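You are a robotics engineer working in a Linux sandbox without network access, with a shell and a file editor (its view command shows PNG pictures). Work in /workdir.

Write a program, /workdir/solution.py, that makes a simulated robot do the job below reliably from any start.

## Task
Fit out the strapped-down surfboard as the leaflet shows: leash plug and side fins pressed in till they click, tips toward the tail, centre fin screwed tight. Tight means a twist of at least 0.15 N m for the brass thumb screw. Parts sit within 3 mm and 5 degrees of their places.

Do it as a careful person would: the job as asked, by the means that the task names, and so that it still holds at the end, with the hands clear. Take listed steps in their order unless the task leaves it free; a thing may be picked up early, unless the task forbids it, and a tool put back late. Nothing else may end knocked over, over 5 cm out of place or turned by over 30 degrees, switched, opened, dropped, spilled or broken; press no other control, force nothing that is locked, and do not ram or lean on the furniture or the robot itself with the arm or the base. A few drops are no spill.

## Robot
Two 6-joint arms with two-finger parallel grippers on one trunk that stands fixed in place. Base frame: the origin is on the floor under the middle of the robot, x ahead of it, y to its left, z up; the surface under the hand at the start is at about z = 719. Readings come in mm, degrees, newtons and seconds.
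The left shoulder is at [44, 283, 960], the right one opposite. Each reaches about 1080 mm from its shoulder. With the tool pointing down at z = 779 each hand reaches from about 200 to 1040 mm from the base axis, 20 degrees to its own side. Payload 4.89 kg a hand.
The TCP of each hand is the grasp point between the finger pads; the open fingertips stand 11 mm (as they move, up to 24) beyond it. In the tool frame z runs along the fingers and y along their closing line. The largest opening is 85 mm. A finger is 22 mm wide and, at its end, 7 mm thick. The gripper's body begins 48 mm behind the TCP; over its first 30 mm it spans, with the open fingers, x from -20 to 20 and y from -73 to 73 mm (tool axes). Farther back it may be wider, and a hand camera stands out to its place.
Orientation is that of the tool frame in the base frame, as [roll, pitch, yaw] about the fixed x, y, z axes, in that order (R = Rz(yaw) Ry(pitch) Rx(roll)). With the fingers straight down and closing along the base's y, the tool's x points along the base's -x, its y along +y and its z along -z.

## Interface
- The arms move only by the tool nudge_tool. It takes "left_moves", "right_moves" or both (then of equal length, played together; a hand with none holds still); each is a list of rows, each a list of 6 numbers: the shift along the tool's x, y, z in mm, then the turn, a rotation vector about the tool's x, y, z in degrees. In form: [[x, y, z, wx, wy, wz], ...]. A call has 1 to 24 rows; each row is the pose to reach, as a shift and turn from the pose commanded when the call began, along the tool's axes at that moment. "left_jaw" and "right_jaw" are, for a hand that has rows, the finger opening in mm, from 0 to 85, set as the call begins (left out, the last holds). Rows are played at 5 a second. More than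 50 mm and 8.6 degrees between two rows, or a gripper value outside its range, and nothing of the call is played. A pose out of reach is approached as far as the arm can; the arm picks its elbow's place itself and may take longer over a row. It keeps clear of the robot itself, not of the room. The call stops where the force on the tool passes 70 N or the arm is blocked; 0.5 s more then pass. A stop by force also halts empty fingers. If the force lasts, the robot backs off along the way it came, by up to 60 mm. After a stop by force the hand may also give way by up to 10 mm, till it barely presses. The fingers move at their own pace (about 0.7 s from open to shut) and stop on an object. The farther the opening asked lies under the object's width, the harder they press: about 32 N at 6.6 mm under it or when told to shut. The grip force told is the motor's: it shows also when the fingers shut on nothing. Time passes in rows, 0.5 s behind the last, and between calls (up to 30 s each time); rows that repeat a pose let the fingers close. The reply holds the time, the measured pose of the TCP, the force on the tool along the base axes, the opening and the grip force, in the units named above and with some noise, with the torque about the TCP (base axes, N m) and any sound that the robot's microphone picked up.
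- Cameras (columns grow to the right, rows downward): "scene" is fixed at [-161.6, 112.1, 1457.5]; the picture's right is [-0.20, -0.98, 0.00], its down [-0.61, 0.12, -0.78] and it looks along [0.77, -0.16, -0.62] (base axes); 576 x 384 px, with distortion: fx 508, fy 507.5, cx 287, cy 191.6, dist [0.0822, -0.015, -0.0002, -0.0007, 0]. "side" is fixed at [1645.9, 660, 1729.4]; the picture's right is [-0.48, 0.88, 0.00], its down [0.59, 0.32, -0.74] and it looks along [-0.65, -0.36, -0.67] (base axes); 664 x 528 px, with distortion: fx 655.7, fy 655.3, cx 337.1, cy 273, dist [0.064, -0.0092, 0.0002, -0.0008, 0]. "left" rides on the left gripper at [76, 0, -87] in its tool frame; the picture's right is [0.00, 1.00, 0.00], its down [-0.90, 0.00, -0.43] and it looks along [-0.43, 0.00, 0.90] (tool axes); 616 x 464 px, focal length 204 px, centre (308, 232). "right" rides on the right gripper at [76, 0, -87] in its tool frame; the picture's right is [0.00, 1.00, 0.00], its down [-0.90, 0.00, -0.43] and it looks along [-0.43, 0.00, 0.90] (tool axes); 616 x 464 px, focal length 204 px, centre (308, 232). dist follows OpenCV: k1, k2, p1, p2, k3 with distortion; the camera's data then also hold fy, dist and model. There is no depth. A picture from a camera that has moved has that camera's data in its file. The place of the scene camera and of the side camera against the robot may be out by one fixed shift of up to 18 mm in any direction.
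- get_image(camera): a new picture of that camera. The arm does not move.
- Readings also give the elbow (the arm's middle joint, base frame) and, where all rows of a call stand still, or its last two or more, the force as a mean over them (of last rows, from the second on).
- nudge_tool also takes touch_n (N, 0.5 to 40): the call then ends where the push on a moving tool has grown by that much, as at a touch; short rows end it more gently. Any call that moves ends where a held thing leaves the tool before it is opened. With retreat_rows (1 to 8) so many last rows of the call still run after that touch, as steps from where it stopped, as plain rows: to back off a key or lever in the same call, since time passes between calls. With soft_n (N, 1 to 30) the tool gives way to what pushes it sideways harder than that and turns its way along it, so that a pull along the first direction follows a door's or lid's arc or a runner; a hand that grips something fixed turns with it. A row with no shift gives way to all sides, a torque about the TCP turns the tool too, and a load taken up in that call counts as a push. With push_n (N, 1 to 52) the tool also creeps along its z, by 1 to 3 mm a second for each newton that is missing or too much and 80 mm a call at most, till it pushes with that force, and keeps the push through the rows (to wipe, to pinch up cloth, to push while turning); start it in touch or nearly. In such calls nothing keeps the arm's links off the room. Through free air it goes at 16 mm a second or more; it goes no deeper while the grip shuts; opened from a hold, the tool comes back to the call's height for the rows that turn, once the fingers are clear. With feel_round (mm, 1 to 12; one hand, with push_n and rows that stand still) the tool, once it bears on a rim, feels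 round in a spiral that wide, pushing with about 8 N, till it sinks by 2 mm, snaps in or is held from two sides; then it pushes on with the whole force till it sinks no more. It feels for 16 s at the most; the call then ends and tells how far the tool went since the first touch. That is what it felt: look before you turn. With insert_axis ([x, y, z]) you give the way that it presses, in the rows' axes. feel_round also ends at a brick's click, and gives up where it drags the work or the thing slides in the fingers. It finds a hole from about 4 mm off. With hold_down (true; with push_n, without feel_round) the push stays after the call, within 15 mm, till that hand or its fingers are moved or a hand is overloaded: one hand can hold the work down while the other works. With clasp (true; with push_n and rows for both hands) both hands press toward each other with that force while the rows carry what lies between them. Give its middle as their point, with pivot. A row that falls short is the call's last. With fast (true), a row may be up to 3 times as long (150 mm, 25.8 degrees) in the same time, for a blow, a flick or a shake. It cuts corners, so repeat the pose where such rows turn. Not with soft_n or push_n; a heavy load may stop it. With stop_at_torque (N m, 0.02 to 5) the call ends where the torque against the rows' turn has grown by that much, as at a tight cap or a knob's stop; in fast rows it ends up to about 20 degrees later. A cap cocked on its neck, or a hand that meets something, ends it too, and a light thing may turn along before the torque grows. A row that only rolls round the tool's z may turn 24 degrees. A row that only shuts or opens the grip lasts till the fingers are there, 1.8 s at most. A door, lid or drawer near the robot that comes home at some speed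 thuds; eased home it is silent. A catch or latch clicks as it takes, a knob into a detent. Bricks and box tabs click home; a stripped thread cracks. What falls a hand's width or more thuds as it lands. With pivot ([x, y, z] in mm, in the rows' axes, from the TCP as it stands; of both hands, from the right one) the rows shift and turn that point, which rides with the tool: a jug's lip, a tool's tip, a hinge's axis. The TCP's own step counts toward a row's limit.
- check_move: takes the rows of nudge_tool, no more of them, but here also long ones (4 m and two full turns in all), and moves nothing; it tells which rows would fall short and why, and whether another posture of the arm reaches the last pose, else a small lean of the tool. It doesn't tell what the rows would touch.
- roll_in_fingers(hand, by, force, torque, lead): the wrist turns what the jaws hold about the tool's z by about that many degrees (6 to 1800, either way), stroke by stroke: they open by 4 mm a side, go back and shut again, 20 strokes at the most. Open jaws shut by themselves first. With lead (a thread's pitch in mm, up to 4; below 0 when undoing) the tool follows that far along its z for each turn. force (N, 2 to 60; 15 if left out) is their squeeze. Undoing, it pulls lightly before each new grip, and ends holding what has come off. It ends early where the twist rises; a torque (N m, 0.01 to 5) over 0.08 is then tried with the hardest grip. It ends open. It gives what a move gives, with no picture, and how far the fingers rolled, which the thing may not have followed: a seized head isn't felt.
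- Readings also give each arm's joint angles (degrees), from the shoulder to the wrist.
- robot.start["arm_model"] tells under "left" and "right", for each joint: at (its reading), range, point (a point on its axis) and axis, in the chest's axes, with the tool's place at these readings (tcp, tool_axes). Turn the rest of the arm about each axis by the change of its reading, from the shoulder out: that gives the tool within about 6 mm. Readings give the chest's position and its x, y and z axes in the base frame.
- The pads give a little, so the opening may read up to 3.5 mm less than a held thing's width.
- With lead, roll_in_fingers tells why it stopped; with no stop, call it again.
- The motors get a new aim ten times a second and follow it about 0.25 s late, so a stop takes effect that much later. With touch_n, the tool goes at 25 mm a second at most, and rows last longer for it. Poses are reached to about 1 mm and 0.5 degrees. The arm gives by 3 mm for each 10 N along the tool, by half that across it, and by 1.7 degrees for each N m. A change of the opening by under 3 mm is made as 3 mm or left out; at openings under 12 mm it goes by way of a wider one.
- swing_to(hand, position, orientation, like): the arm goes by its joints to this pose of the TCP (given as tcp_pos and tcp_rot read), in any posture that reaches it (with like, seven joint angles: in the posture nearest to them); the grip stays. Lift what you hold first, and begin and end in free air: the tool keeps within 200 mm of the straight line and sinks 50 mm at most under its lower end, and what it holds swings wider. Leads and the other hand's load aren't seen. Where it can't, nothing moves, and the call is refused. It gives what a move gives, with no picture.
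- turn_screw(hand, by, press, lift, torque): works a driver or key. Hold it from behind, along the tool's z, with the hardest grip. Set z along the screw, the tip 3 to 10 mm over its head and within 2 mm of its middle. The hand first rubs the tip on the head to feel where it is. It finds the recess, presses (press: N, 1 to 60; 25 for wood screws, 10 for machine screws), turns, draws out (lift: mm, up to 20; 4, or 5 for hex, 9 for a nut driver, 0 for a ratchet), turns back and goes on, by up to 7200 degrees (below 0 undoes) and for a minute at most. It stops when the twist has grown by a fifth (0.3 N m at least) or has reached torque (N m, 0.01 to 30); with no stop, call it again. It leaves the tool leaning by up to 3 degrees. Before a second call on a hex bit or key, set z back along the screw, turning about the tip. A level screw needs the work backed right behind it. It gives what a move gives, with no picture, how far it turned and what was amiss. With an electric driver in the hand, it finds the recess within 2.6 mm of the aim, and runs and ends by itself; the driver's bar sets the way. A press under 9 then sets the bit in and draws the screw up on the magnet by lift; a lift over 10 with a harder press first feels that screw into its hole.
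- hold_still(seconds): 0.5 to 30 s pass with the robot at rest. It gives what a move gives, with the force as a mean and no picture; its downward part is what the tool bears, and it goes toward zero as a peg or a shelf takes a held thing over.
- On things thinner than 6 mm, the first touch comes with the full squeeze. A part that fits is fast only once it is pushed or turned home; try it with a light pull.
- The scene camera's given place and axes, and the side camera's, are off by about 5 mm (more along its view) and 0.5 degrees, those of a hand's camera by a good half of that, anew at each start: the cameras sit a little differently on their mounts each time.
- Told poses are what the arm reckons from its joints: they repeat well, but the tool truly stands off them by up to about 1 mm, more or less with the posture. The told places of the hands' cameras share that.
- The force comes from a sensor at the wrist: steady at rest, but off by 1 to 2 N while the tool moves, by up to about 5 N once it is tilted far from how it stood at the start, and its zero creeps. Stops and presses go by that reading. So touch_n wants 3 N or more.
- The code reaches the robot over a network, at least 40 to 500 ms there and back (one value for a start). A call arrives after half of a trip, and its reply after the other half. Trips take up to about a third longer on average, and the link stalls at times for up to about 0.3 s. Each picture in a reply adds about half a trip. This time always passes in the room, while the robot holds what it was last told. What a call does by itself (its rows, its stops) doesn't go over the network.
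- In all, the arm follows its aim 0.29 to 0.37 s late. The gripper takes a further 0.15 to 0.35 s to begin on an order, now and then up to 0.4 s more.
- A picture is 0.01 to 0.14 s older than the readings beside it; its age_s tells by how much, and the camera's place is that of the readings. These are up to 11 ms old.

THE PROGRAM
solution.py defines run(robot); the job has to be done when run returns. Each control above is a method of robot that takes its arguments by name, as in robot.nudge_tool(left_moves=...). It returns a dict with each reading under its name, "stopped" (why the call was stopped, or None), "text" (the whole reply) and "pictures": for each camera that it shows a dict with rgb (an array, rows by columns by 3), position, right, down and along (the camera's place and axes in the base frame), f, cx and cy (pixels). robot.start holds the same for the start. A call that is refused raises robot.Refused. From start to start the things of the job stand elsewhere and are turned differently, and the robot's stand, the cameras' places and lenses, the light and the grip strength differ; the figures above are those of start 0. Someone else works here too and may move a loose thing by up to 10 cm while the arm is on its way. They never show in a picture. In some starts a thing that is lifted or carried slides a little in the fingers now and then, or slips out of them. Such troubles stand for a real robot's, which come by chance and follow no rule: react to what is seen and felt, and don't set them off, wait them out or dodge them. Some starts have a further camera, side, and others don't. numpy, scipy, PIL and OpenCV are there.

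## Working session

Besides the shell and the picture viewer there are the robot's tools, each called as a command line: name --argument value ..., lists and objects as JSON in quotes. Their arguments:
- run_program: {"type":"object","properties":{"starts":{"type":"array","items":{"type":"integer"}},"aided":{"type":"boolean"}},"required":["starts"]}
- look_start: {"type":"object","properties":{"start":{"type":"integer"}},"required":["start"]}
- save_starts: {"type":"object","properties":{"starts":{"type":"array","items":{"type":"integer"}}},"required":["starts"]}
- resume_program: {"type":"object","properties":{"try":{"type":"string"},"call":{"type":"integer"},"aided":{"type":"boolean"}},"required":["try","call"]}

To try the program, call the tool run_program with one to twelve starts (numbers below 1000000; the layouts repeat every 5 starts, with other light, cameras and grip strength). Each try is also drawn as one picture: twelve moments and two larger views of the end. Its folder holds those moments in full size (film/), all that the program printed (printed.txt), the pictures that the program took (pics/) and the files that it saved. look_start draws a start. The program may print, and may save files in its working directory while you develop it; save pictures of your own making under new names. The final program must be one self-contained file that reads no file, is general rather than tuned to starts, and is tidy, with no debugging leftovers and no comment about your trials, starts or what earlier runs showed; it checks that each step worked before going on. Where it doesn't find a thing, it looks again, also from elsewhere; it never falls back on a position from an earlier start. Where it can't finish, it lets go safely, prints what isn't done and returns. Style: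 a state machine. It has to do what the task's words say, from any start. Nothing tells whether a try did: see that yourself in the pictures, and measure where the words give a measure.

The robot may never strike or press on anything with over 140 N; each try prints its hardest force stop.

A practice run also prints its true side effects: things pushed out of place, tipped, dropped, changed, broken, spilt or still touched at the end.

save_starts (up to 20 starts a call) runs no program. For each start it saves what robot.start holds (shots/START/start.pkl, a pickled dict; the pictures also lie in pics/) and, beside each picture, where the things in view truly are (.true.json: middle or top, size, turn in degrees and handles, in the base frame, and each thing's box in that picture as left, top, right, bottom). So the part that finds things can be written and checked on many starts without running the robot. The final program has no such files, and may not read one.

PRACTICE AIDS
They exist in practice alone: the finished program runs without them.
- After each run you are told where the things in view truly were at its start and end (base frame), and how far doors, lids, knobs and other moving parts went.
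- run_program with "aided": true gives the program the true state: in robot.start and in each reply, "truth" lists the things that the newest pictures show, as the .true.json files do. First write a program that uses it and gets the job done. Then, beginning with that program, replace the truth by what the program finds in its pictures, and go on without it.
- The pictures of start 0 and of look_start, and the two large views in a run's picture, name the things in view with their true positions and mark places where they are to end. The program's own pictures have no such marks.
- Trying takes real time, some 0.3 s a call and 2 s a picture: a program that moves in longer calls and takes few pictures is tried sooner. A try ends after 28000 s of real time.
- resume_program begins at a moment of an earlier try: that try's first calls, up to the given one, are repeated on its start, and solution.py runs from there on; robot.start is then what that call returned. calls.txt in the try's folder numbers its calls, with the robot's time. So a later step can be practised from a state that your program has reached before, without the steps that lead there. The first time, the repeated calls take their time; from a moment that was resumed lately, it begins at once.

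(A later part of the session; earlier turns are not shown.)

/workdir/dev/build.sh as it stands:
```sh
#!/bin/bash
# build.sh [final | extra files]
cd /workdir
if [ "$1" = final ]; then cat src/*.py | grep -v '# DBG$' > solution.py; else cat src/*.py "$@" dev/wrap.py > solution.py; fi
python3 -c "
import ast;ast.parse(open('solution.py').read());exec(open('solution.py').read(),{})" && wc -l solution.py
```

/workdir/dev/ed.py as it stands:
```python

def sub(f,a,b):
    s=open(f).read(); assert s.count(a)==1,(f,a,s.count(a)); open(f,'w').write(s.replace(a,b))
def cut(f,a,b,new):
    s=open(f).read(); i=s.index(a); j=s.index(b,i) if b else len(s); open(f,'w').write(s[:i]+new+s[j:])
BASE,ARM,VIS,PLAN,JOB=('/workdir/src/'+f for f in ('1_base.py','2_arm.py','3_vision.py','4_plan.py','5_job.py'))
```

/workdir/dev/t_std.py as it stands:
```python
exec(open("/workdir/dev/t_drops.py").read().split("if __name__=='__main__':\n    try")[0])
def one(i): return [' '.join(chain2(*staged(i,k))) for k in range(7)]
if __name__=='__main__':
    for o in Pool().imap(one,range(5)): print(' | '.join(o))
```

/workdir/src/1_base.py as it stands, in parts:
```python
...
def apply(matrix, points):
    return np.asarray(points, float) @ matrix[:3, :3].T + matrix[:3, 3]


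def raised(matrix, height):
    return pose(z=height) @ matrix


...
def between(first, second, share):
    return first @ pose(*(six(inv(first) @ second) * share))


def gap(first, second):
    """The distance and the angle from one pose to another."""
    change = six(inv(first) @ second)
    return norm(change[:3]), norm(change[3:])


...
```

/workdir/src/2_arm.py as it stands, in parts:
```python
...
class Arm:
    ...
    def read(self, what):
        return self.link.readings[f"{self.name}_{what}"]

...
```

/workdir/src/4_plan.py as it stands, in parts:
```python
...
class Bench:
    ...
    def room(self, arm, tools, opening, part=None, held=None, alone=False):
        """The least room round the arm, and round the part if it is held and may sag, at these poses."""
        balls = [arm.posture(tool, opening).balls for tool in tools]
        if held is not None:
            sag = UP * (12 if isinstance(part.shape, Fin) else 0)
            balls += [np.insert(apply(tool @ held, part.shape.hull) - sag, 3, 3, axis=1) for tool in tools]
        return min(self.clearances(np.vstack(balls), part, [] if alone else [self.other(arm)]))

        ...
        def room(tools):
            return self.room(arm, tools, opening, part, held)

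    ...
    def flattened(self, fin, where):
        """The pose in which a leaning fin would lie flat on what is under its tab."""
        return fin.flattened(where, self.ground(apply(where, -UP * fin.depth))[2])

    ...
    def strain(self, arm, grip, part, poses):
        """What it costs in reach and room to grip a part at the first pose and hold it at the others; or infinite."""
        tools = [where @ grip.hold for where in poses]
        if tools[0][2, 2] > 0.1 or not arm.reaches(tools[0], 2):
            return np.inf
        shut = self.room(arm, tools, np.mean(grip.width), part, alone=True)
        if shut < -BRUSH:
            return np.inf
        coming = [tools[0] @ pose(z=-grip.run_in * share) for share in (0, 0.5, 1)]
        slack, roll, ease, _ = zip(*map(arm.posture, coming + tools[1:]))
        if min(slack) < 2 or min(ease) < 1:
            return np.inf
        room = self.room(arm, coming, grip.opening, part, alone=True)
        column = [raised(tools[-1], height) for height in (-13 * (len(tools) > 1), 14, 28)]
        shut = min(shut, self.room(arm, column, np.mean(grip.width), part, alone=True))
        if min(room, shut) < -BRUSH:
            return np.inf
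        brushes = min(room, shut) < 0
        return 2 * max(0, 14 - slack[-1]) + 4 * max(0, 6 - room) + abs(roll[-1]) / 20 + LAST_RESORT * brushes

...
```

```bash
cd /workdir && cat src/3_vision.py
```

```text
# -------------------------------------------------------------------------------- vision

Fit = namedtuple("Fit", "pose share count")


class View:
    """A picture with its camera."""

    def __init__(self, picture, arm=None):
        self.rgb = cv2.GaussianBlur(np.asarray(picture["rgb"], np.float32), (0, 0), 0.7)
        turn = Rotation.from_matrix(np.c_[picture["right"], picture["down"], picture["along"]])
        self.told = pose(*picture["position"], *turn.as_rotvec(degrees=True))
        self.focal = np.array([picture["f"], picture.get("fy", picture["f"])])
        self.centre = np.array([picture["cx"], picture["cy"]]) - 0.5
        self.bulge = picture.get("dist", (0, 0))[:2]
        self.camera, self.gains = self.told, np.ones(3)
        self.hidden = np.zeros(self.rgb.shape[:2], np.uint8)
        self._likeness = {}
        self.arm = arm  # DBG
        if arm:
            self.camera, self.gains = pose(*-arm.bias) @ self.told @ arm.mount, arm.gains
            self.hide_hand(arm)

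    def _stretch(self, flat):
        square = np.minimum(np.sum(flat ** 2, axis=-1, keepdims=True), 2)
        return 1 + self.bulge[0] * square + self.bulge[1] * square ** 2

    def pixels(self, points):
        """Where points given in the camera's frame show."""
        flat = points[..., :2] / np.maximum(points[..., 2:], 1)
        return flat * self._stretch(flat) * self.focal + self.centre

    def project(self, points):
        return self.pixels(apply(inv(self.camera), points))

    def on_level(self, pixels, height):
        """Where the rays of these pixels meet a level plane."""
        flat = (pixels - self.centre) / self.focal
        flat = flat / self._stretch(flat / self._stretch(flat))
        rays = np.c_[flat, np.ones(len(flat))] @ self.camera[:3, :3].T
        eye = self.camera[:3, 3]
        return eye + rays * (height - eye[2]) / np.minimum(rays[:, 2:], -1e-3)

    def hide(self, points, margin):
        """Leaves what lies behind these points out of all searches."""
        hull = cv2.convexHull(np.clip(self.project(points), -5000, 5000).round().astype(np.int32))
        cv2.fillConvexPoly(self.hidden, hull, 1)
        cv2.polylines(self.hidden, [hull], True, 1, 2 * margin)

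    def hide_hand(self, arm):
        for block in hand_blocks(arm.opening):
            self.hide(apply(arm.tool, block), 3 if arm.calibrated else 10)

    def sample(self, pixels, image=None):
        """The values at a grid of pixels, and whether each is in plain sight."""
        grid = np.clip(pixels, -9, 9999).astype(np.float32)
        values = cv2.remap(self.rgb if image is None else image, grid, None, cv2.INTER_LINEAR,
                           borderMode=cv2.BORDER_REPLICATE)
        return values, cv2.remap(self.hidden, grid, None, cv2.INTER_NEAREST, borderValue=1) == 0

    def balance(self, board):
        """Finds the gains that make the board's paint white in this camera."""
        spots = [(x, y, 0) for x in range(-330, 0, 30) for y in (-65, -40, 40, 65)]
        values, in_sight = self.sample(self.project(apply(board, spots))[None])
        values = values[in_sight]
        values = values[(values.min(axis=1) > 0.6 * values.max(axis=1)) & (values.min(axis=1) > 70)]
        if len(values) >= 8:
            self.gains = np.median(values.mean(axis=1, keepdims=True) / values, axis=0)
        return self.gains

    def likeness(self, shape):
        """From 0 to 1: how much each pixel looks like the paint of this part."""
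        if shape not in self._likeness:
            hue, saturation, _ = cv2.split(cv2.cvtColor(np.float32(self.rgb * self.gains), cv2.COLOR_RGB2HSV))
            astray = wrap(hue - shape.paint.hue) / shape.paint.width
            vivid = np.interp(saturation - shape.paint.dull, (-0.12, 0.05, 0.25), (0, 0.35, 1))
            self._likeness[shape] = np.float32(np.exp(-0.5 * astray ** 2) * vivid)
        return self._likeness[shape]


def dark_to_light(inner, outer):
    """Judges the edge of a dark flange on the white board."""
    return (outer.min(axis=-1) > 1.25 * inner.min(axis=-1) + 10) & (inner.min(axis=-1) > 0.5 * inner.max(axis=-1))


def hollow(inner, outer):
    """Judges the edge of the dark well in the plug."""
    return inner[..., 0] < 0.8 * outer[..., 0]


def any_edge(inner, outer):
    return np.ones(inner.shape[:2])


def paint_ends(colour):
    """Judges edges that have this colour inside and another one outside."""
    def tint(rgb):
        return (rgb + 4) / np.sum(rgb + 4, axis=-1, keepdims=True)

    def judge(inner, outer):
        near, far = (norm(tint(side) - tint(colour), axis=-1) for side in (inner, outer))
        return np.exp(-(near / 0.16) ** 2) * np.clip(0.25 + (far - near) / 0.06, 0.02, 1)
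    return judge


def find_edges(view, to_camera, outline, judge, reach):
    """Seeks each sample of an outline within `reach` pixels.

    Returns the points found, their pixels and normals, and how many samples were in sight.
    """
    points = outline[:, 0]
    at, ahead, outside = (view.pixels(apply(to_camera, points + 0.2 * shift))
                          for shift in (0, outline[:, 1], outline[:, 2]))
    along = unit(ahead - at)
    normal = along[:, ::-1] * (1, -1)
    normal *= np.sign(np.sum(normal * (outside - at), axis=1, keepdims=True))
    steps = np.arange(-reach - 2.5, reach + 2.51, 0.5)
    grid = at[:, None] + steps[:, None] * normal[:, None]
    profile = np.mean([view.sample(grid + shift * along[:, None])[0] for shift in (-1, 0, 1)], axis=0)
    in_sight = view.sample(grid)[1]
    slope = profile[:, 6:-2] - profile[:, 2:-6]
    grey = slope.mean(axis=-1, keepdims=True)
    strength = norm(grey + 2 * (slope - grey), axis=-1)
    score = strength * judge(profile[:, :-8], profile[:, 8:]) * in_sight[:, :-8] * in_sight[:, 8:]
    score *= np.exp(-0.5 * (steps[4:-4] / reach) ** 2)
    peaks = (strength[:, 1:-1] >= strength[:, :-2]) & (strength[:, 1:-1] > strength[:, 2:])
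    score = score[:, 1:-1] * peaks
    rows, best = np.arange(len(points)), score.argmax(axis=1)
    before, top, after = (strength[rows, best + i] for i in range(3))
    shift = steps[5:-5][best] + 0.25 * (before - after) / np.minimum(before - 2 * top + after, -1e-6)
    found = score[rows, best] > 7
    pixels = at + shift[:, None] * normal
    return points[found], pixels[found], normal[found], int(in_sight[:, len(steps) // 2].sum())


def adjust(sightings, to_camera, spread, reaches):
    """Finds the numbers that lay outlines on the edges in the pictures.

    sightings: (view, outline, judge); to_camera(numbers, view) poses the outline; spread is how
    far from zero each number is expected.  Returns the numbers, and the share and the count of
    samples that then lie on an edge.
    """
    spread = np.r_[spread, 0.4]
    free = spread > 0
    scaled = np.zeros(free.sum())

    def numbers(values):
        full = np.zeros(len(spread))
        full[free] = values * spread[free]
        return full[:-1], full[-1]

    def misses(values):
        guess, bloom = numbers(values)
        poses = {view: to_camera(guess, view) for view in views}
        return np.concatenate([np.sum((view.pixels(apply(poses[view], points)) - pixels) * normal, axis=1) + bloom
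                               for view, points, pixels, normal, _ in edges])

    def costs(values):
        miss = misses(values) / softness
        return np.r_[np.sign(miss) * np.sqrt(np.log1p(miss ** 2)), values]

    views = {view for view, _, _ in sightings}
    for reach in reaches:
        softness = max(0.6, reach / 4)
        edges = [(view, *find_edges(view, to_camera(numbers(scaled)[0], view), outline, judge, reach))
                 for view, outline, judge in sightings]
        scaled = least_squares(costs, scaled, max_nfev=25).x
    count = int(np.sum(np.abs(misses(scaled)) < 0.6 * reaches[-1]))
    return numbers(scaled)[0], count / max(1, sum(edge[-1] for edge in edges)), count


def fit_pose(sightings, guess, spread, reaches, axes=None):
    """Refines the pose of a thing; spread is given along and about these axes, or else its own."""
    sightings = [sighting for sighting in sightings if len(sighting[1])]
    if not sightings:
        return Fit(guess, 0.0, 0)
    axes = guess if axes is None else axes
    within = inv(axes) @ guess
    change, share, count = adjust(
        sightings, lambda x, view: inv(view.camera) @ axes @ pose(*x) @ within, spread, reaches)
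    return Fit(axes @ pose(*change) @ within, share, count)


def best_of(fits):
    """The fit with the most samples on an edge, less those that found none."""
    return max(fits, key=lambda fit: fit.count * (2 - 1 / max(fit.share, 0.01)) - 1000 * (fit.share < 0.3))


def board_sightings(views):
    return [(view, BOARD_EDGES, dark_to_light) for view in views]


def fit_mount(views, guess):
    """How a hand's camera truly sits on its mount, and the level pose of the board that the views show."""
    found, share, count = adjust(
        board_sightings(views), lambda x, view: inv(view.told @ pose(*x[:6])) @ guess @ pose(*x[6:]),
        (3, 3, 4, 0.5, 0.5, 0.5, 8, 8, 8, 0.1, 0.1, 2), (14, 8, 4, 2, 2))
    return pose(*found[:6]), Fit(guess @ pose(*found[6:9], rz=found[11]), share, count)


def colour_of(view, shape, where):
    values, in_sight = view.sample(view.project(apply(where, shape.core))[None])
    return np.median(values[in_sight] if in_sight.any() else values[0], axis=0)


def face_in_sight(view, fin, where):
    in_sight = view.sample(view.project(apply(where, fin.core))[None])[1]
    return in_sight.mean() > 0.5 and abs(unit(apply(inv(where), view.camera[:3, 3]))[1]) > 0.45


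def fit_part(views, shape, guess, spread, reaches, axes=None, floor=0.0):
    """Refines the pose of a part by what shows of it above the floor's height."""
    sightings = []
    for view in views:
        eye = apply(inv(guess), view.camera[:3, 3])
        outline = shape.outline(eye)
        outline = outline[apply(guess, outline[:, 0])[:, 2] > floor]
        if isinstance(shape, Fin):
            sightings.append((view, outline, paint_ends(colour_of(view, shape, guess))))
        else:
            sightings.append((view, outline, any_edge))
            if unit(eye)[2] > 0.3:
                sightings.append((view, shape.ring, hollow if shape is PLUG else any_edge))
    return fit_pose(sightings, guess, spread, reaches, axes)


def fit_loose_fin(views, fin, guess, floor):
    """Refines the pose of a fin that stands, leans or lies on a floor of this height."""
    axes = pose(*apply(guess, fin.middle))
    fit = fit_part(views, fin, guess, (4, 4, 4, 4, 4, 4), (8, 4, 2.5), axes, (floor + 4) * (tilt(guess) < 60))
    flat = fin.flattened(fit.pose, floor)
    lies_flat = gap(flat, fit.pose)[1] < 6 and abs(apply(fit.pose, fin.middle)[2] - floor) < 8
    return fit._replace(pose=flat) if lies_flat else fit


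def fit_loose_round(views, shape, guess, floor, height_known=False):
    """Refines the pose of the plug or screw on a floor of this height; an upright plug gets the turn of its bar."""
    axes, rise = pose(*apply(guess, shape.middle)), 0.1 if height_known else 2
    lean, height = min(shape.rests, key=lambda rest: abs(rest[0] - tilt(guess)))
    if abs(lean - tilt(guess)) > 7:
        return fit_part(views, shape, guess, (3, 3, rise, 10, 10, 10), (9, 5, 3, 2), axes, floor - 1)
    guess = axes @ pose(0, 0, 0, *(lean - tilt(guess)) * unit(np.cross(UP, guess[:3, 2]))) @ inv(axes) @ guess
    fit = fit_part(views, shape, guess, (3, 3, rise, 0, 0, 15 * bool(lean % 180)), (6, 3, 2), axes, floor - 1)
    hovers = apply(fit.pose, shape.middle)[2] - floor - height
    where = raised(fit.pose, -hovers * (abs(hovers) < 2))
    return fit._replace(pose=where @ pose(rz=bar_turn(views, where) if shape is PLUG and lean == 0 else 0))


def paint_share(views, shape, where, spots):
    """How much these spots of a part at this pose would have its own colour in the pictures."""
    samples = [view.sample(view.project(apply(where, spots))[None], view.likeness(shape)) for view in views]
    return sum(values[in_sight].sum() for values, in_sight in samples) / sum(1 + seen.sum() for _, seen in samples)


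def board_near(view, board, place):
    """The board's pose as this picture shows it round a place on it, if enough flanges are in sight."""
    point = place[:3, 3] * (1, 1, 0)
    outline = BOARD_EDGES - [point, (0, 0, 0), (0, 0, 0)]
    outline = outline[norm(outline[:, 0], axis=1) < 130]
    fit = fit_pose([(view, outline, dark_to_light)], board @ pose(*point), (1.5, 1.5, 0.7, 0, 0, 0.3), (4, 2, 2))
    print('  board near', six(inv(board @ pose(*point)) @ fit.pose), round(fit.share, 2), fit.count)  # DBG
    return fit.pose @ pose(*-point) if fit.share > 0.6 and fit.count > 25 else board


def find_board(view, height):
    """Matches dark patches on white with the pattern of the flanges; its scale gives the height."""
    white = cv2.morphologyEx(view.rgb.min(axis=2), cv2.MORPH_CLOSE, np.ones((41, 41), np.uint8))
    dark = (view.rgb.max(axis=2) < 0.65 * white) & (white > 60) & (view.hidden == 0)
    count, labels, stats, _ = cv2.connectedComponentsWithStats(dark.astype(np.uint8))
    patches = []
    for label in range(1, count):
        if 12 < stats[label, cv2.CC_STAT_AREA] < 8000:
            flat = view.on_level(np.argwhere(labels == label)[:, ::-1], height)[:, :2]
            middle, size, _ = cv2.minAreaRect(flat.astype(np.float32))
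            if 18 < max(size) < 260 and 12 < min(size) < 60:
                patches.append((complex(*middle), max(size)))
    if len(patches) < 3:
        return None
    middles, lengths = (np.array(column) for column in zip(*patches))
    pattern = FLANGES[:, 0] + 1j * FLANGES[:, 1]
    best, match = 2.3, None
    for i, j in itertools.permutations(range(len(patches)), 2):
        for a, b in itertools.combinations(range(len(pattern)), 2):
            turn = (middles[i] - middles[j]) / (pattern[a] - pattern[b])
            if 0.65 < abs(turn) < 1.5:
                expected = (pattern - pattern[a]) * turn + middles[i]
                miss = np.abs(expected[:, None] - middles) + 0.5 * np.abs(FLANGES[:, 2:3] * abs(turn) - lengths)
                score = np.maximum(0, 1 - miss.min(axis=1) / 20).sum()
                if score > best:
                    best, match = score, (expected[0], turn)
    if match is None:
        return None
    cup, turn = match
    eye = view.camera[:3, 3]
    guess = pose(*(eye + ((cup.real, cup.imag, height) - eye) / abs(turn)), rz=np.angle(turn, deg=True))
    fit = fit_pose(board_sightings([view]), guess, (10, 10, 10, 0, 0, 3), (5, 3, 2))
    return fit if fit.share > 0.5 and fit.count > 120 else None


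def level_grid(frame, half, pitch):
    ticks = np.arange(-half, half + 0.01, pitch)
    x, y = np.meshgrid(ticks, ticks)
    return apply(frame, np.dstack([x, y, np.zeros_like(x)]))


def find_rack(views, around, half, pitch, turns):
    """Seeks a teal fin between side fins of either colour, on a level grid round a pose.

    Returns the rack's pose, the fin in each slot and a score from 0 to 1.
    """
    grid = level_grid(around, half + 150, pitch)
    evidence = {}
    for fin in (TEAL, ORANGE, YELLOW):
        paint = [view.likeness(fin) for view in views]
        evidence[fin] = []
        for spot in fin.core:
            values, in_sight = np.swapaxes([view.sample(view.project(grid + UP * spot[2]), image)
                                            for view, image in zip(views, paint)], 0, 1)
            doubt = 0.3
            mean = (np.sum(np.sqrt(values) * in_sight, axis=0) / (in_sight.sum(axis=0) + doubt)) ** 2
            evidence[fin].append(mean.astype(np.float32))

    def blade(fin, y, turn):
        shifts = apply(pose(rz=turn), fin.core + (0, y, 0))[:, :2] / pitch
        return np.mean([cv2.warpAffine(layer, np.c_[np.eye(2), -shift], layer.shape)
                        for layer, shift in zip(evidence[fin], shifts)], axis=0)

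    orders = [order[:2] + (TEAL,) + order[2:] for order in set(itertools.permutations((ORANGE, YELLOW) * 2))]
    best = (None, None, 0.0)
    for turn in turns:
        scores = {(fin, y): np.log(blade(fin, y, turn) + 0.02)
                  for y in RACK_SLOTS for fin in ((ORANGE, YELLOW) if y else (TEAL,))}
        for order in orders:
            total = np.exp((sum(scores[key] for key in zip(order, RACK_SLOTS)) + scores[TEAL, 0]) / 6)
            cell = np.unravel_index(total.argmax(), total.shape)
            if total[cell] > best[2]:
                best = placed(around @ pose(rz=turn), grid[cell]), order, total[cell]
    return best


def fit_rack(views, guess, stock, spread, reaches):
    """Refines the rack's pose by its bolts and by the fins in it; stock maps a slot's y to its fin."""
    bolts = np.vstack([ring_edges(bolt, 4, 12) for bolt in RACK_BOLTS])
    sightings = [(view, bolts, any_edge) for view in views]
    for view, (y, fin) in itertools.product(views, stock.items()):
        outline = fin.outline(apply(inv(guess @ pose(y=y)), view.camera[:3, 3]))
        outline = outline[outline[:, 0, 2] > 0]
        if fin is TEAL:
            outline = np.vstack([outline, TONGUE_EDGES])
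        sightings.append((view, outline + [(0, y, 0), (0, 0, 0), (0, 0, 0)],
                          paint_ends(colour_of(view, fin, guess @ pose(y=y)))))
    return fit_pose(sightings, guess, spread, reaches)


def round_spots(views, shape, ground):
    """The points of a grid over which two views see a patch like this round part, the likeliest first."""
    middles = ground + 12 * UP
    scores = []
    for view in views:
        ray = unit(middles - view.camera[:3, 3])
        across = unit(np.cross(ray, view.camera[:3, 1]))
        paint, bounded, painted = view.likeness(shape), 0, 0
        for x, y, _ in ring_edges((0, 0, 0), 1, 12)[:, 0]:
            inner, outer = (view.project(middles + radius * (x * across + y * np.cross(ray, across))) for radius in (8.5, 17))
            (within, in_sight), (around, _) = view.sample(inner), view.sample(outer)
            bounded += np.minimum(5 * norm(within - around, axis=-1) / (norm(around, axis=-1) + 20), 1) * in_sight / 12
            painted += view.sample(inner, paint)[0] * (1 - 0.5 * view.sample(outer, paint)[0]) / 12
        scores.append(cv2.blur(bounded ** 3 * (0.1 + np.minimum(painted, 0.4)), (2, 2)))
    total = np.sort(scores, axis=0)[-2:].prod(axis=0)
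    peaks = (total == ndimage.maximum_filter(total, 7)) & (total > 0.002)
    print('  spots', -np.sort(-total[peaks])[:6] * 100)  # DBG
    return ground[peaks][np.argsort(-total[peaks])]


def bar_turn(views, plug):
    """The turn of the plug's bright bar against the pose given."""
    turns, across = np.arange(-110, 110, 1.0), np.arange(-4, 4.1, 0.25)
    spots = np.array([[(x, y, -3.0) for x in (-7, -6, -5, -4, 4, 5, 6, 7)] for y in across])
    points = np.array([apply(plug @ pose(rz=turn), spots) for turn in turns])
    values = sum(view.sample(view.project(points).reshape(len(turns), -1, 2))[0] for view in views)
    light = values[..., 1:].reshape(len(turns), len(across), -1).mean(axis=2)
    return wrap(turns[ndimage.gaussian_filter(light, (5, 3), mode="constant").max(axis=1).argmax()], 180)


def resting_poses(shape, point, rests):
    """The poses of a round part on this point of the ground, for each tilt and height given."""
    return [pose(*point + UP * height, rz=turn) @ pose(ry=-lean) @ pose(*-shape.middle)
            for lean, height in rests for turn in range(0, 360, 30 if lean % 180 else 360)]


def fin_poses(views, fin, ground, upright):
    """The likeliest poses of a fin that lies, leans or stands over a grid of points on the ground.

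    Many poses climb at random toward having the fin's colour inside their outline and not round it.
    """
    chance = np.random.default_rng(0)
    paints = [np.float32(np.where(view.hidden, 0.3, view.likeness(fin))) for view in views]
    spots = np.vstack([fin.corners, fin.inside]) - fin.middle

    def contrast(middles, turns):
        points = middles[:, None] + spots @ turns.inv().as_matrix()
        total = 0
        for view, paint in zip(views, paints):
            outline, inside = np.split(view.project(points), [len(fin.corners)], axis=1)
            outward = (np.roll(outline, -1, axis=1) - np.roll(outline, 1, axis=1))[..., ::-1] * (1, -1)
            outward *= np.sign(np.sum(outward * outline, axis=(1, 2), keepdims=True))
            for sign, pixels in ((1, inside), (-1, outline + 3 * unit(outward))):
                total += sign * cv2.remap(paint, np.float32(pixels), None, cv2.INTER_LINEAR).mean(axis=1)
        return total / len(views)

    points = np.vstack([ground[::2, ::2] + UP * height for height in (4, 35, 55)])
    votes = sum(np.prod(view.sample(view.project(points), paint), axis=0) for view, paint in zip(views, paints))
    weights = np.float64(votes).ravel() ** 6 + 1e-9
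    count = 8000
    middles = chance.choice(points.reshape(-1, 3), 3 * count, p=weights / weights.sum())
    turns = Rotation.concatenate([
        Rotation.from_rotvec(chance.normal(0, 0.1, (count, 3))) * Rotation.from_matrix(upright[:3, :3]),
        Rotation.from_euler("xz", np.c_[chance.choice((-90, 90), count), chance.uniform(0, 360, count)], degrees=True),
        Rotation.from_quat(chance.normal(size=(count, 4)))])
    kept = (np.argsort(-contrast(middles, turns).reshape(3, count))[:, :60] + count * np.c_[0:3]).ravel()
    for stride in np.geomspace(12, 0.8, 40):
        brood = np.repeat(kept, 10)
        steps = chance.normal(size=(len(brood), 6)) * stride * (np.arange(len(brood)) % 10 > 0)[:, None]
        middles = middles[brood] + 0.6 * steps[:, :3]
        turns = Rotation.from_rotvec(steps[:, 3:], degrees=True) * turns[brood]
        scores = contrast(middles, turns)
        kept = scores.reshape(-1, 10).argmax(axis=1) + np.arange(0, len(brood), 10)
    poses = []
    for i in kept[np.argsort(-scores[kept])]:
        found = pose(*middles[i], *turns[i].as_rotvec(degrees=True)) @ pose(*-fin.middle)
        if scores[i] > 0.2 and all(sum(gap(found, other)) > 30 for other in poses):
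            poses.append(found)
            if len(poses) < 4: print('  fin pose', round(scores[i], 2), six(found))  # DBG
    return poses[:6]
```

```bash
cd /workdir && cat dev/t_find.py dev/grab_finds.py; ls dev/cases | head; ls dev/cases | wc -l; nproc
```

```text
exec(open('/workdir/dev/off.py').read())
import io,contextlib
from multiprocessing import Pool
SH={s.name:s for s in (PLUG,SCREW,TEAL,ORANGE,YELLOW)}
CASES=[(f.split('find_')[1][:-4],c) for f in sorted(glob.glob('/workdir/dev/cases/find_*.pkl')) for c in pickle.load(open(f,'rb'))]
def setup(i):
    c=CASES[i][1]; b=Bench([],c['board']); b.rack=c['rack']; b.table_edge=c['edge']
    for n,w,sl,fp,fi in c['parts']:
        p=Part(SH[n],w,sl); p.first_pose=fp; p.fitted=fi; b.parts.append(p)
    p=b.parts[c['who']]; views=[]
    for raw,cam,g,own in c['views']:
        v=View({**raw,'rgb':cv2.imdecode(raw['rgb'],1)}); v.camera,v.gains,v.hidden=cam,g,cv2.imdecode(own,0); views.append(b.mask(v,p,c['point']))
    T=[t for t in c['truth'] if all(norm(apply(q.pose,(q.shape.hull.max(0)+q.shape.hull.min(0))/2)-t['centre'])>12 for q in b.parts if q is not p)]
    return c,b,p,views,T[-1] if T else None
def err(p,fit,t): h=p.shape.hull; return norm(apply(fit[0],(h.max(0)+h.min(0))/2)-t['centre']) if t else -1
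def one(i,run=True):
    c,b,p,views,t=setup(i); fit=c['fit']
    if run:
        with contextlib.redirect_stdout(io.StringIO()): fit=b.find(views,p.shape,c['point'],c['half'],c['hunches'])
    e=err(p,fit,t); lim=0.45 if c['half']>100 else 0.62
    near=t and np.abs(apply(inv(b.board),t['centre'])-apply(inv(b.board),c['point']))[:2].max()<c['half']
    v='ok' if fit[1]>lim and 0<=e<(15 if c['half']>100 else 4.5) else 'FALSE' if fit[1]>lim else 'MISS' if near else 'none'
    return v,'%d %s #%d %s h%d %s s%.2f n%d e%.0f %s'%(i,CASES[i][0],c['n'],p.shape.name[:6],c['half'],v,fit[1],fit[2],e,t and (apply(inv(b.board),t['centre']).round(),t['tilt']))
if __name__=='__main__':
    import collections; a=sys.argv[1]
    if a=='show':
        ims=[]
        for i in map(int,sys.argv[2:]):
            c,b,p,views,t=setup(i); fit=b.find(views,p.shape,c['point'],c['half'],c['hunches']); print(fit[1:],err(p,fit,t))
            pts=apply(fit.pose,p.shape.crown) if not t or err(p,fit,t)<40 else np.array([t['centre']])
            ims+=[overlay(v,pts,2,100) for v in views]+[np.zeros((4,4,3))]*(3-len(views))
        save('/tmp/a.png',tile(ims,3))
    else:
        R=[one(i,False) for i in range(len(CASES))] if a=='old' else Pool().map(one,range(len(CASES)) if a=='all' else map(int,sys.argv[1:]),1)
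        for v,l in R:
            if v.isupper() or a.isdigit(): print(l)
        print(collections.Counter(v for v,l in R))
# replays a run (with the code that it ran) and stores every Bench.find call as a case
import sys,pickle,types,copy,io,contextlib
name=sys.argv[1]
exec(open('/workdir/dev/off.py').read())
log=load(name); G={'__name__':'sol'}; exec(open(f'/workdir/runs/{name}/solution.py').read(),G)
G['print']=lambda *a:None; R=Replay(log); G['REC'][0]=types.SimpleNamespace(truth=None,n=0); cases=[]
V=G['View']; vi=V.__init__
def init(self,picture,arm=None):
    vi(self,picture,arm); self.raw=picture; self.own=self.hidden.copy(); self.n=R.n
V.__init__=init
f=G['Bench'].find
def find(b,views,shape,point,half,hunches):
    fit=f(b,views,shape,point,half,hunches)
    if job.part is not None and views:
        T=[t for v in views for t in log[v.n][2]['truth'] if shape.name in t['name']]
        cases.append(dict(n=R.n,board=b.board,rack=b.rack,edge=b.table_edge,parts=[(p.shape.name,p.pose,p.slot,p.first_pose,p.fitted) for p in b.parts],who=b.parts.index(job.part),
          views=[({**v.raw,'rgb':cv2.imencode('.png',v.raw['rgb'])[1]},v.camera,v.gains,cv2.imencode('.png',v.own)[1]) for v in views],point=point,half=half,hunches=hunches,fit=tuple(fit),truth=T))
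    return fit
G['Bench'].find=find
job=G['Job'](R)
try: job.run()
except End as e: print('end',e,len(log))
pickle.dump(cases,open(f'/workdir/dev/cases/find_{name}.pkl','wb')); print(name,len(cases))
028_start34.pkl
028_start41.pkl
028_start42.pkl
drops.pkl
find_038_start0.pkl
find_038_start1.pkl
find_038_start2.pkl
find_038_start3.pkl
find_038_start4.pkl
res.pkl
10
2
```

```bash
cd /workdir && cat > /tmp/e.py <<'E'
exec(open('/workdir/dev/ed.py').read())
sub(VIS,'''    flat = fin.flattened(fit.pose, floor)
    lies_flat = gap(flat, fit.pose)[1] < 6 and abs(apply(fit.pose, fin.middle)[2] - floor) < 8
    return fit._replace(pose=flat) if lies_flat else fit
''','''    flat, hovers = fin.flattened(fit.pose, floor), apply(fit.pose, fin.middle)[2] - floor
    lies_flat = abs(hovers) < 8 and gap(flat, fit.pose)[1] < (6 if hovers > 4 else 10)
    return fit._replace(pose=flat) if lies_flat else fit
''')
sub(PLAN,'''        column = [raised(tools[-1], height) for height in (-13 * (len(tools) > 1), 14, 28)]
        shut = min(shut, self.room(arm, column, np.mean(grip.width), part, alone=True))
''','''        rising = [between(tools[0], tools[-1], 0.5), raised(tools[-1], 14), raised(tools[-1], 28)]
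        shut = min(shut, self.room(arm, rising, np.mean(grip.width), part, alone=True))
''')
E
sed -n '/def lift_off/,/return \[raised/p' src/4_plan.py | head -3
```

```text
    def lift_off(self, shape, where):
        """The poses through which a part is taken up; one at or under the board's edge is first drawn out."""
        hull = apply(where, shape.hull)
```

```bash
cd /workdir && cat > /tmp/e.py <<'E'
exec(open('/workdir/dev/ed.py').read())
sub(VIS,'''    flat = fin.flattened(fit.pose, floor)
    lies_flat = gap(flat, fit.pose)[1] < 6 and abs(apply(fit.pose, fin.middle)[2] - floor) < 8
    return fit._replace(pose=flat) if lies_flat else fit
''','''    flat, hovers = fin.flattened(fit.pose, floor), apply(fit.pose, fin.middle)[2] - floor
    lies_flat = abs(hovers) < 8 and gap(flat, fit.pose)[1] < (6 if hovers > 4 else 10)
    return fit._replace(pose=flat) if lies_flat else fit
''')
sub(PLAN,'''        column = [raised(tools[-1], height) for height in (-13 * (len(tools) > 1), 14, 28)]
''','''        lifted = tools[-1][2, 3] - tools[0][2, 3]
        column = [raised(tools[-1], height) for height in (-lifted / 2, 14, 28)]
''')
E
python3 /tmp/e.py; dev/build.sh; (time OMP_NUM_THREADS=1 python3 dev/t_std.py) 2>&1 | tail -15 | cut -c1-200
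```

```text
1983 solution.py
"""

The above exception was the direct cause of the following exception:

Traceback (most recent call last):
  File "/workdir/dev/t_std.py", line 4, in <module>
    for o in Pool().imap(one,range(5)): print(' | '.join(o))
             ~~~~~~~~~~~^^^^^^^^^^^^^^
ValueError: too many values to unpack (expected 4)

real	0m0.699s
user	0m0.536s
sys	0m0.094s
```

```bash
cd /workdir && sed -i 's/slack, roll, ease, _ = zip/slack, roll, ease, *_ = zip/' src/4_plan.py && dev/build.sh; (time OMP_NUM_THREADS=1 python3 dev/t_std.py) 2>&1 | tail -15 | cut -c1-300
```

```text
1983 solution.py
r0 | l0 | l0 | l35 | l0 | l0 | l0
l0 | l0 | l0 | l25 | l0 | l0 | l0
r0 | r0 | r20 | r10>s-299 l150 | r10 | r45 | r0
r0 | r0 | r0 | r0>s-299 l150 | r0 | r30 | r0
r0 | l0 | l0 | l10 | l0 | l0 | l0

real	1m10.090s
user	1m54.066s
sys	0m0.701s
```

run_program --starts '[44,45,46,47,48,49,50,51,52,53,54,55]' --aided true

```text
start 44: the program ran to its end; ended at 761 s after 233 calls; force stops 0; side effects: none; picture: runs/041_start44/film.png
truly, at the start (base frame, mm): teal centre fin middle [462.0, -69.0, 797.0], turned -121.0 degrees; orange side fin middle [406.0, -59.0, 786.0], turned -121.0 degrees; orange side fin middle [543.0, -140.0, 786.0], turned -121.0 degrees; yellow side fin middle [362.0, -30.0, 775.0], turned -121.0 degrees; yellow side fin middle [498.0, -111.0, 775.0], turned -121.0 degrees; brass thumb screw middle [419.0, 59.0, 739.0], turned -121.0 degrees; red leash plug middle [456.0, 25.0, 745.0], turned -123.0 degrees; leaflet middle [903.0, -42.0, 851.0], turned -106.0 degrees
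truly, at the end (base frame, mm): teal centre fin middle [760.0, 298.0, 868.0], turned -121.0 degrees; orange side fin middle [962.0, 373.0, 858.0], turned -121.0 degrees; orange side fin middle [729.0, 511.0, 858.0], turned -121.0 degrees; yellow side fin middle [865.0, 259.0, 847.0], turned -121.0 degrees; yellow side fin middle [675.0, 371.0, 847.0], turned -121.0 degrees; brass thumb screw middle [801.0, 367.0, 811.0], turned -107.0 degrees; red leash plug middle [698.0, 194.0, 802.0], turned -121.0 degrees; truck hanger middle [249.0, -749.0, 798.0], turned -121.0 degrees; leaflet middle [574.0, -884.0, 851.0], turned -121.0 degrees
snaps 5 tight 1

start 45: the program ran to its end; ended at 1360 s after 393 calls; force stops 0; side effects: none; picture: runs/041_start45/film.png
truly, at the start (base frame, mm): teal centre fin middle [439.0, -121.0, 798.0], turned -129.0 degrees; orange side fin middle [386.0, -103.0, 787.0], turned -129.0 degrees; orange side fin middle [510.0, -203.0, 787.0], turned -129.0 degrees; yellow side fin middle [346.0, -68.0, 776.0], turned -129.0 degrees; yellow side fin middle [470.0, -168.0, 776.0], turned -129.0 degrees; brass thumb screw middle [415.0, 11.0, 741.0], turned -129.0 degrees; red leash plug middle [465.0, -30.0, 746.0], turned -133.0 degrees; leaflet middle [791.0, -195.0, 852.0], turned -130.0 degrees
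truly, at the end (base frame, mm): teal centre fin middle [787.0, 201.0, 869.0], turned -129.0 degrees; orange side fin middle [997.0, 246.0, 859.0], turned -129.0 degrees; orange side fin middle [786.0, 415.0, 859.0], turned -129.0 degrees; yellow side fin middle [885.0, 147.0, 848.0], turned -129.0 degrees; yellow side fin middle [713.0, 285.0, 848.0], turned -129.0 degrees; brass thumb screw middle [837.0, 262.0, 813.0], turned -61.0 degrees; red leash plug middle [710.0, 106.0, 803.0], turned -129.0 degrees
CARRY: the part slipped out of the right hand
CARRY: the part slipped out of the left hand
CARRY: the part slipped out of the left hand
snaps 5 tight 1

start 46: the program ran to its end; ended at 1285 s after 392 calls; force stops 1, the hardest at 70 N; side effects: none; picture: runs/041_start46/film.png
truly, at the start (base frame, mm): teal centre fin middle [485.0, -61.0, 794.0], turned -122.0 degrees; orange side fin middle [429.0, -50.0, 783.0], turned -122.0 degrees; orange side fin middle [564.0, -134.0, 783.0], turned -122.0 degrees; yellow side fin middle [386.0, -20.0, 773.0], turned -122.0 degrees; yellow side fin middle [521.0, -104.0, 773.0], turned -122.0 degrees; brass thumb screw middle [444.0, 67.0, 737.0], turned -122.0 degrees; red leash plug middle [494.0, 32.0, 743.0], turned -117.0 degrees; leaflet middle [876.0, -130.0, 848.0], turned -108.0 degrees
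truly, at the end (base frame, mm): teal centre fin middle [791.0, 300.0, 866.0], turned -122.0 degrees; orange side fin middle [994.0, 370.0, 855.0], turned -122.0 degrees; orange side fin middle [765.0, 513.0, 855.0], turned -122.0 degrees; yellow side fin middle [894.0, 258.0, 845.0], turned -122.0 degrees; yellow side fin middle [708.0, 374.0, 845.0], turned -122.0 degrees; brass thumb screw middle [833.0, 367.0, 809.0], turned -108.0 degrees; red leash plug middle [727.0, 196.0, 799.0], turned 59.0 degrees; truck hanger middle [258.0, -737.0, 795.0], turned -122.0 degrees; leaflet middle [580.0, -878.0, 848.0], turned -122.0 degrees
CARRY: the part slipped out of the left hand
LOCATE: the leash plug is no longer where it was
      #245 nudge_tool ['heard: snap', 'stopped in row 3 (left hand): the force on the tool passed its limit at
snaps 5 tight 1

start 47: the program ran to its end; ended at 1250 s after 387 calls; force stops 0; side effects: none; picture: runs/041_start47/film.png
truly, at the start (base frame, mm): teal centre fin middle [708.0, -456.0, 804.0], turned -99.0 degrees; orange side fin middle [653.0, -467.0, 793.0], turned -99.0 degrees; orange side fin middle [810.0, -492.0, 793.0], turned -99.0 degrees; yellow side fin middle [601.0, -457.0, 782.0], turned -99.0 degrees; yellow side fin middle [758.0, -481.0, 782.0], turned -99.0 degrees; brass thumb screw middle [621.0, -354.0, 746.0], turned -99.0 degrees; red leash plug middle [678.0, -368.0, 752.0], turned -101.0 degrees
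truly, at the end (base frame, mm): teal centre fin middle [848.0, -4.0, 875.0], turned -99.0 degrees; orange side fin middle [1008.0, 140.0, 865.0], turned -99.0 degrees; orange side fin middle [741.0, 182.0, 865.0], turned -99.0 degrees; yellow side fin middle [960.0, -2.0, 854.0], turned -99.0 degrees; yellow side fin middle [743.0, 32.0, 854.0], turned -99.0 degrees; brass thumb screw middle [861.0, 75.0, 818.0], turned -85.0 degrees; red leash plug middle [830.0, -124.0, 809.0], turned -99.0 degrees
ENTER: the teal centre fin touches too early
CARRY: the part slipped out of the right hand
CARRY: the part slipped out of the right hand
CARRY: the part slipped out of the right hand
snaps 5 tight 1

start 48: the program ran to its end; ended at 907 s after 262 calls; force stops 0; side effects: none; picture: runs/041_start48/film.png
truly, at the start (base frame, mm): teal centre fin middle [665.0, -516.0, 801.0], turned -104.0 degrees; orange side fin middle [608.0, -522.0, 790.0], turned -104.0 degrees; orange side fin middle [763.0, -560.0, 790.0], turned -104.0 degrees; yellow side fin middle [557.0, -507.0, 779.0], turned -104.0 degrees; yellow side fin middle [712.0, -545.0, 779.0], turned -104.0 degrees; brass thumb screw middle [586.0, -406.0, 743.0], turned -104.0 degrees; red leash plug middle [645.0, -427.0, 749.0], turned -110.0 degrees
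truly, at the end (base frame, mm): teal centre fin middle [844.0, -78.0, 872.0], turned -104.0 degrees; orange side fin middle [1015.0, 52.0, 862.0], turned -104.0 degrees; orange side fin middle [753.0, 117.0, 862.0], turned -104.0 degrees; yellow side fin middle [955.0, -85.0, 851.0], turned -104.0 degrees; yellow side fin middle [742.0, -32.0, 851.0], turned -104.0 degrees; brass thumb screw middle [863.0, 0.0, 815.0], turned -90.0 degrees; red leash plug middle [815.0, -196.0, 806.0], turned -105.0 degrees
snaps 5 tight 1

start 49: the program ran to its end; ended at 1198 s after 375 calls; force stops 0; side effects: none; picture: runs/041_start49/film.png
truly, at the start (base frame, mm): teal centre fin middle [462.0, -69.0, 797.0], turned -121.0 degrees; orange side fin middle [406.0, -59.0, 786.0], turned -121.0 degrees; orange side fin middle [543.0, -140.0, 786.0], turned -121.0 degrees; yellow side fin middle [362.0, -30.0, 775.0], turned -121.0 degrees; yellow side fin middle [498.0, -111.0, 775.0], turned -121.0 degrees; brass thumb screw middle [419.0, 59.0, 739.0], turned -121.0 degrees; red leash plug middle [456.0, 25.0, 745.0], turned -123.0 degrees
truly, at the end (base frame, mm): teal centre fin middle [760.0, 299.0, 868.0], turned -121.0 degrees; orange side fin middle [962.0, 373.0, 858.0], turned -121.0 degrees; orange side fin middle [729.0, 511.0, 858.0], turned -121.0 degrees; yellow side fin middle [865.0, 259.0, 847.0], turned -121.0 degrees; yellow side fin middle [675.0, 371.0, 847.0], turned -121.0 degrees; brass thumb screw middle [801.0, 367.0, 811.0], turned -106.0 degrees; red leash plug middle [698.0, 194.0, 802.0], turned -120.0 degrees; truck hanger middle [249.0, -749.0, 798.0], turned -121.0 degrees; leaflet middle [574.0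, -884.0, 851.0], turned -121.0 degrees
GRASP: the part slipped out of the left hand
CARRY: the part slipped out of the left hand
CARRY: the part slipped out of the left hand
CARRY: the part slipped out of the left hand
CARRY: the part slipped out of the left hand
snaps 5 tight 1

start 50: the program ran to its end; ended at 787 s after 241 calls; force stops 0; side effects: none; picture: runs/041_start50/film.png
truly, at the start (base frame, mm): teal centre fin middle [439.0, -121.0, 798.0], turned -129.0 degrees; orange side fin middle [386.0, -103.0, 787.0], turned -129.0 degrees; orange side fin middle [510.0, -203.0, 787.0], turned -129.0 degrees; yellow side fin middle [346.0, -68.0, 776.0], turned -129.0 degrees; yellow side fin middle [470.0, -168.0, 776.0], turned -129.0 degrees; brass thumb screw middle [415.0, 11.0, 741.0], turned -129.0 degrees; red leash plug middle [465.0, -30.0, 746.0], turned -133.0 degrees; leaflet middle [791.0, -195.0, 852.0], turned -130.0 degrees
truly, at the end (base frame, mm): teal centre fin middle [786.0, 200.0, 869.0], turned -129.0 degrees; orange side fin middle [997.0, 246.0, 859.0], turned -129.0 degrees; orange side fin middle [786.0, 415.0, 859.0], turned -129.0 degrees; yellow side fin middle [885.0, 147.0, 848.0], turned -129.0 degrees; yellow side fin middle [713.0, 285.0, 848.0], turned -129.0 degrees; brass thumb screw middle [837.0, 262.0, 813.0], turned -92.0 degrees; red leash plug middle [710.0, 106.0, 803.0], turned -128.0 degrees
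snaps 5 tight 1

start 51: the program ran to its end; ended at 1280 s after 484 calls; force stops 0; side effects: none; picture: runs/041_start51/film.png
truly, at the start (base frame, mm): teal centre fin middle [485.0, -61.0, 794.0], turned -122.0 degrees; orange side fin middle [429.0, -50.0, 783.0], turned -122.0 degrees; orange side fin middle [564.0, -134.0, 783.0], turned -122.0 degrees; yellow side fin middle [386.0, -20.0, 773.0], turned -122.0 degrees; yellow side fin middle [521.0, -104.0, 773.0], turned -122.0 degrees; brass thumb screw middle [444.0, 67.0, 737.0], turned -122.0 degrees; red leash plug middle [494.0, 32.0, 743.0], turned -117.0 degrees; leaflet middle [876.0, -130.0, 848.0], turned -108.0 degrees
truly, at the end (base frame, mm): teal centre fin middle [791.0, 300.0, 866.0], turned -122.0 degrees; orange side fin middle [994.0, 370.0, 855.0], turned -122.0 degrees; orange side fin middle [765.0, 513.0, 855.0], turned -122.0 degrees; yellow side fin middle [894.0, 258.0, 845.0], turned -122.0 degrees; yellow side fin middle [708.0, 374.0, 845.0], turned -122.0 degrees; brass thumb screw middle [833.0, 367.0, 809.0], turned -93.0 degrees; red leash plug middle [727.0, 196.0, 800.0], turned -122.0 degrees; truck hanger middle [258.0, -737.0, 795.0], turned -122.0 degrees; leaflet middle [580.0, -878.0, 848.0], turned -122.0 degrees
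CARRY: the part slipped out of the left hand
ENTER: the thumb screw does not go in
snaps 5 tight 1

start 52: the program ran to its end; ended at 1007 s after 322 calls; force stops 0; side effects: none; picture: runs/041_start52/film.png
truly, at the start (base frame, mm): teal centre fin middle [708.0, -456.0, 804.0], turned -99.0 degrees; orange side fin middle [653.0, -467.0, 793.0], turned -99.0 degrees; orange side fin middle [810.0, -492.0, 793.0], turned -99.0 degrees; yellow side fin middle [601.0, -457.0, 782.0], turned -99.0 degrees; yellow side fin middle [758.0, -481.0, 782.0], turned -99.0 degrees; brass thumb screw middle [621.0, -354.0, 746.0], turned -99.0 degrees; red leash plug middle [678.0, -368.0, 752.0], turned -101.0 degrees
truly, at the end (base frame, mm): teal centre fin middle [848.0, -4.0, 875.0], turned -99.0 degrees; orange side fin middle [1008.0, 140.0, 865.0], turned -99.0 degrees; orange side fin middle [741.0, 182.0, 865.0], turned -99.0 degrees; yellow side fin middle [960.0, -2.0, 854.0], turned -99.0 degrees; yellow side fin middle [743.0, 32.0, 854.0], turned -99.0 degrees; brass thumb screw middle [861.0, 75.0, 818.0], turned -63.0 degrees; red leash plug middle [830.0, -124.0, 809.0], turned -99.0 degrees
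ENTER: the teal centre fin touches too early
CARRY: the part slipped out of the right hand
snaps 5 tight 1

start 53: the program ran to its end; ended at 1019 s after 309 calls; force stops 0; side effects: none; picture: runs/041_start53/film.png
truly, at the start (base frame, mm): teal centre fin middle [665.0, -516.0, 801.0], turned -104.0 degrees; orange side fin middle [608.0, -522.0, 790.0], turned -104.0 degrees; orange side fin middle [763.0, -560.0, 790.0], turned -104.0 degrees; yellow side fin middle [557.0, -507.0, 779.0], turned -104.0 degrees; yellow side fin middle [712.0, -545.0, 779.0], turned -104.0 degrees; brass thumb screw middle [586.0, -406.0, 743.0], turned -104.0 degrees; red leash plug middle [645.0, -427.0, 749.0], turned -110.0 degrees
truly, at the end (base frame, mm): teal centre fin middle [844.0, -78.0, 872.0], turned -104.0 degrees; orange side fin middle [1015.0, 52.0, 862.0], turned -104.0 degrees; orange side fin middle [753.0, 117.0, 862.0], turned -104.0 degrees; yellow side fin middle [955.0, -85.0, 851.0], turned -104.0 degrees; yellow side fin middle [742.0, -32.0, 851.0], turned -104.0 degrees; brass thumb screw middle [863.0, 0.0, 815.0], turned -89.0 degrees; red leash plug middle [815.0, -196.0, 806.0], turned -105.0 degrees
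CARRY: the part slipped out of the right hand
ENTER: the orange side fin touches too early
snaps 5 tight 1

start 54: the program ran to its end; ended at 1368 s after 475 calls; force stops 0; side effects: none; picture: runs/041_start54/film.png
truly, at the start (base frame, mm): teal centre fin middle [462.0, -69.0, 797.0], turned -121.0 degrees; orange side fin middle [406.0, -59.0, 786.0], turned -121.0 degrees; orange side fin middle [543.0, -140.0, 786.0], turned -121.0 degrees; yellow side fin middle [362.0, -30.0, 775.0], turned -121.0 degrees; yellow side fin middle [498.0, -111.0, 775.0], turned -121.0 degrees; brass thumb screw middle [419.0, 59.0, 739.0], turned -121.0 degrees; red leash plug middle [456.0, 25.0, 745.0], turned -123.0 degrees
truly, at the end (base frame, mm): teal centre fin middle [760.0, 299.0, 868.0], turned -121.0 degrees; orange side fin middle [961.0, 373.0, 858.0], turned -121.0 degrees; orange side fin middle [729.0, 511.0, 858.0], turned -121.0 degrees; yellow side fin middle [864.0, 259.0, 847.0], turned -121.0 degrees; yellow side fin middle [675.0, 371.0, 847.0], turned -121.0 degrees; brass thumb screw middle [801.0, 367.0, 811.0], turned -104.0 degrees; red leash plug middle [698.0, 194.0, 802.0], turned -122.0 degrees; truck hanger middle [249.0, -749.0, 798.0], turned -121.0 degrees; leaflet middle [574.0, -884.0, 851.0], turned -121.0 degrees
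ENTER: the teal centre fin touches too early
CARRY: the part slipped out of the left hand
ENTER: the yellow side fin does not go in
snaps 5 tight 1

start 55: the program ran to its end; ended at 1337 s after 369 calls; force stops 0; side effects: none; picture: runs/041_start55/film.png
truly, at the start (base frame, mm): teal centre fin middle [439.0, -121.0, 798.0], turned -129.0 degrees; orange side fin middle [386.0, -103.0, 787.0], turned -129.0 degrees; orange side fin middle [510.0, -203.0, 787.0], turned -129.0 degrees; yellow side fin middle [346.0, -68.0, 776.0], turned -129.0 degrees; yellow side fin middle [470.0, -168.0, 776.0], turned -129.0 degrees; brass thumb screw middle [415.0, 11.0, 741.0], turned -129.0 degrees; red leash plug middle [465.0, -30.0, 746.0], turned -133.0 degrees; leaflet middle [791.0, -195.0, 852.0], turned -130.0 degrees
truly, at the end (base frame, mm): teal centre fin middle [786.0, 200.0, 869.0], turned -129.0 degrees; orange side fin middle [997.0, 246.0, 859.0], turned -129.0 degrees; orange side fin middle [786.0, 415.0, 859.0], turned -129.0 degrees; yellow side fin middle [885.0, 147.0, 848.0], turned -129.0 degrees; yellow side fin middle [713.0, 285.0, 848.0], turned -129.0 degrees; brass thumb screw middle [837.0, 262.0, 813.0], turned -112.0 degrees; red leash plug middle [710.0, 106.0, 803.0], turned -129.0 degrees
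CARRY: the left arm stopped: stopped in row 5 (left hand): the force on the tool changed by as much as was ask
CARRY: the part slipped out of the left hand
ENTER: the yellow side fin touches too early
snaps 5 tight 1
```

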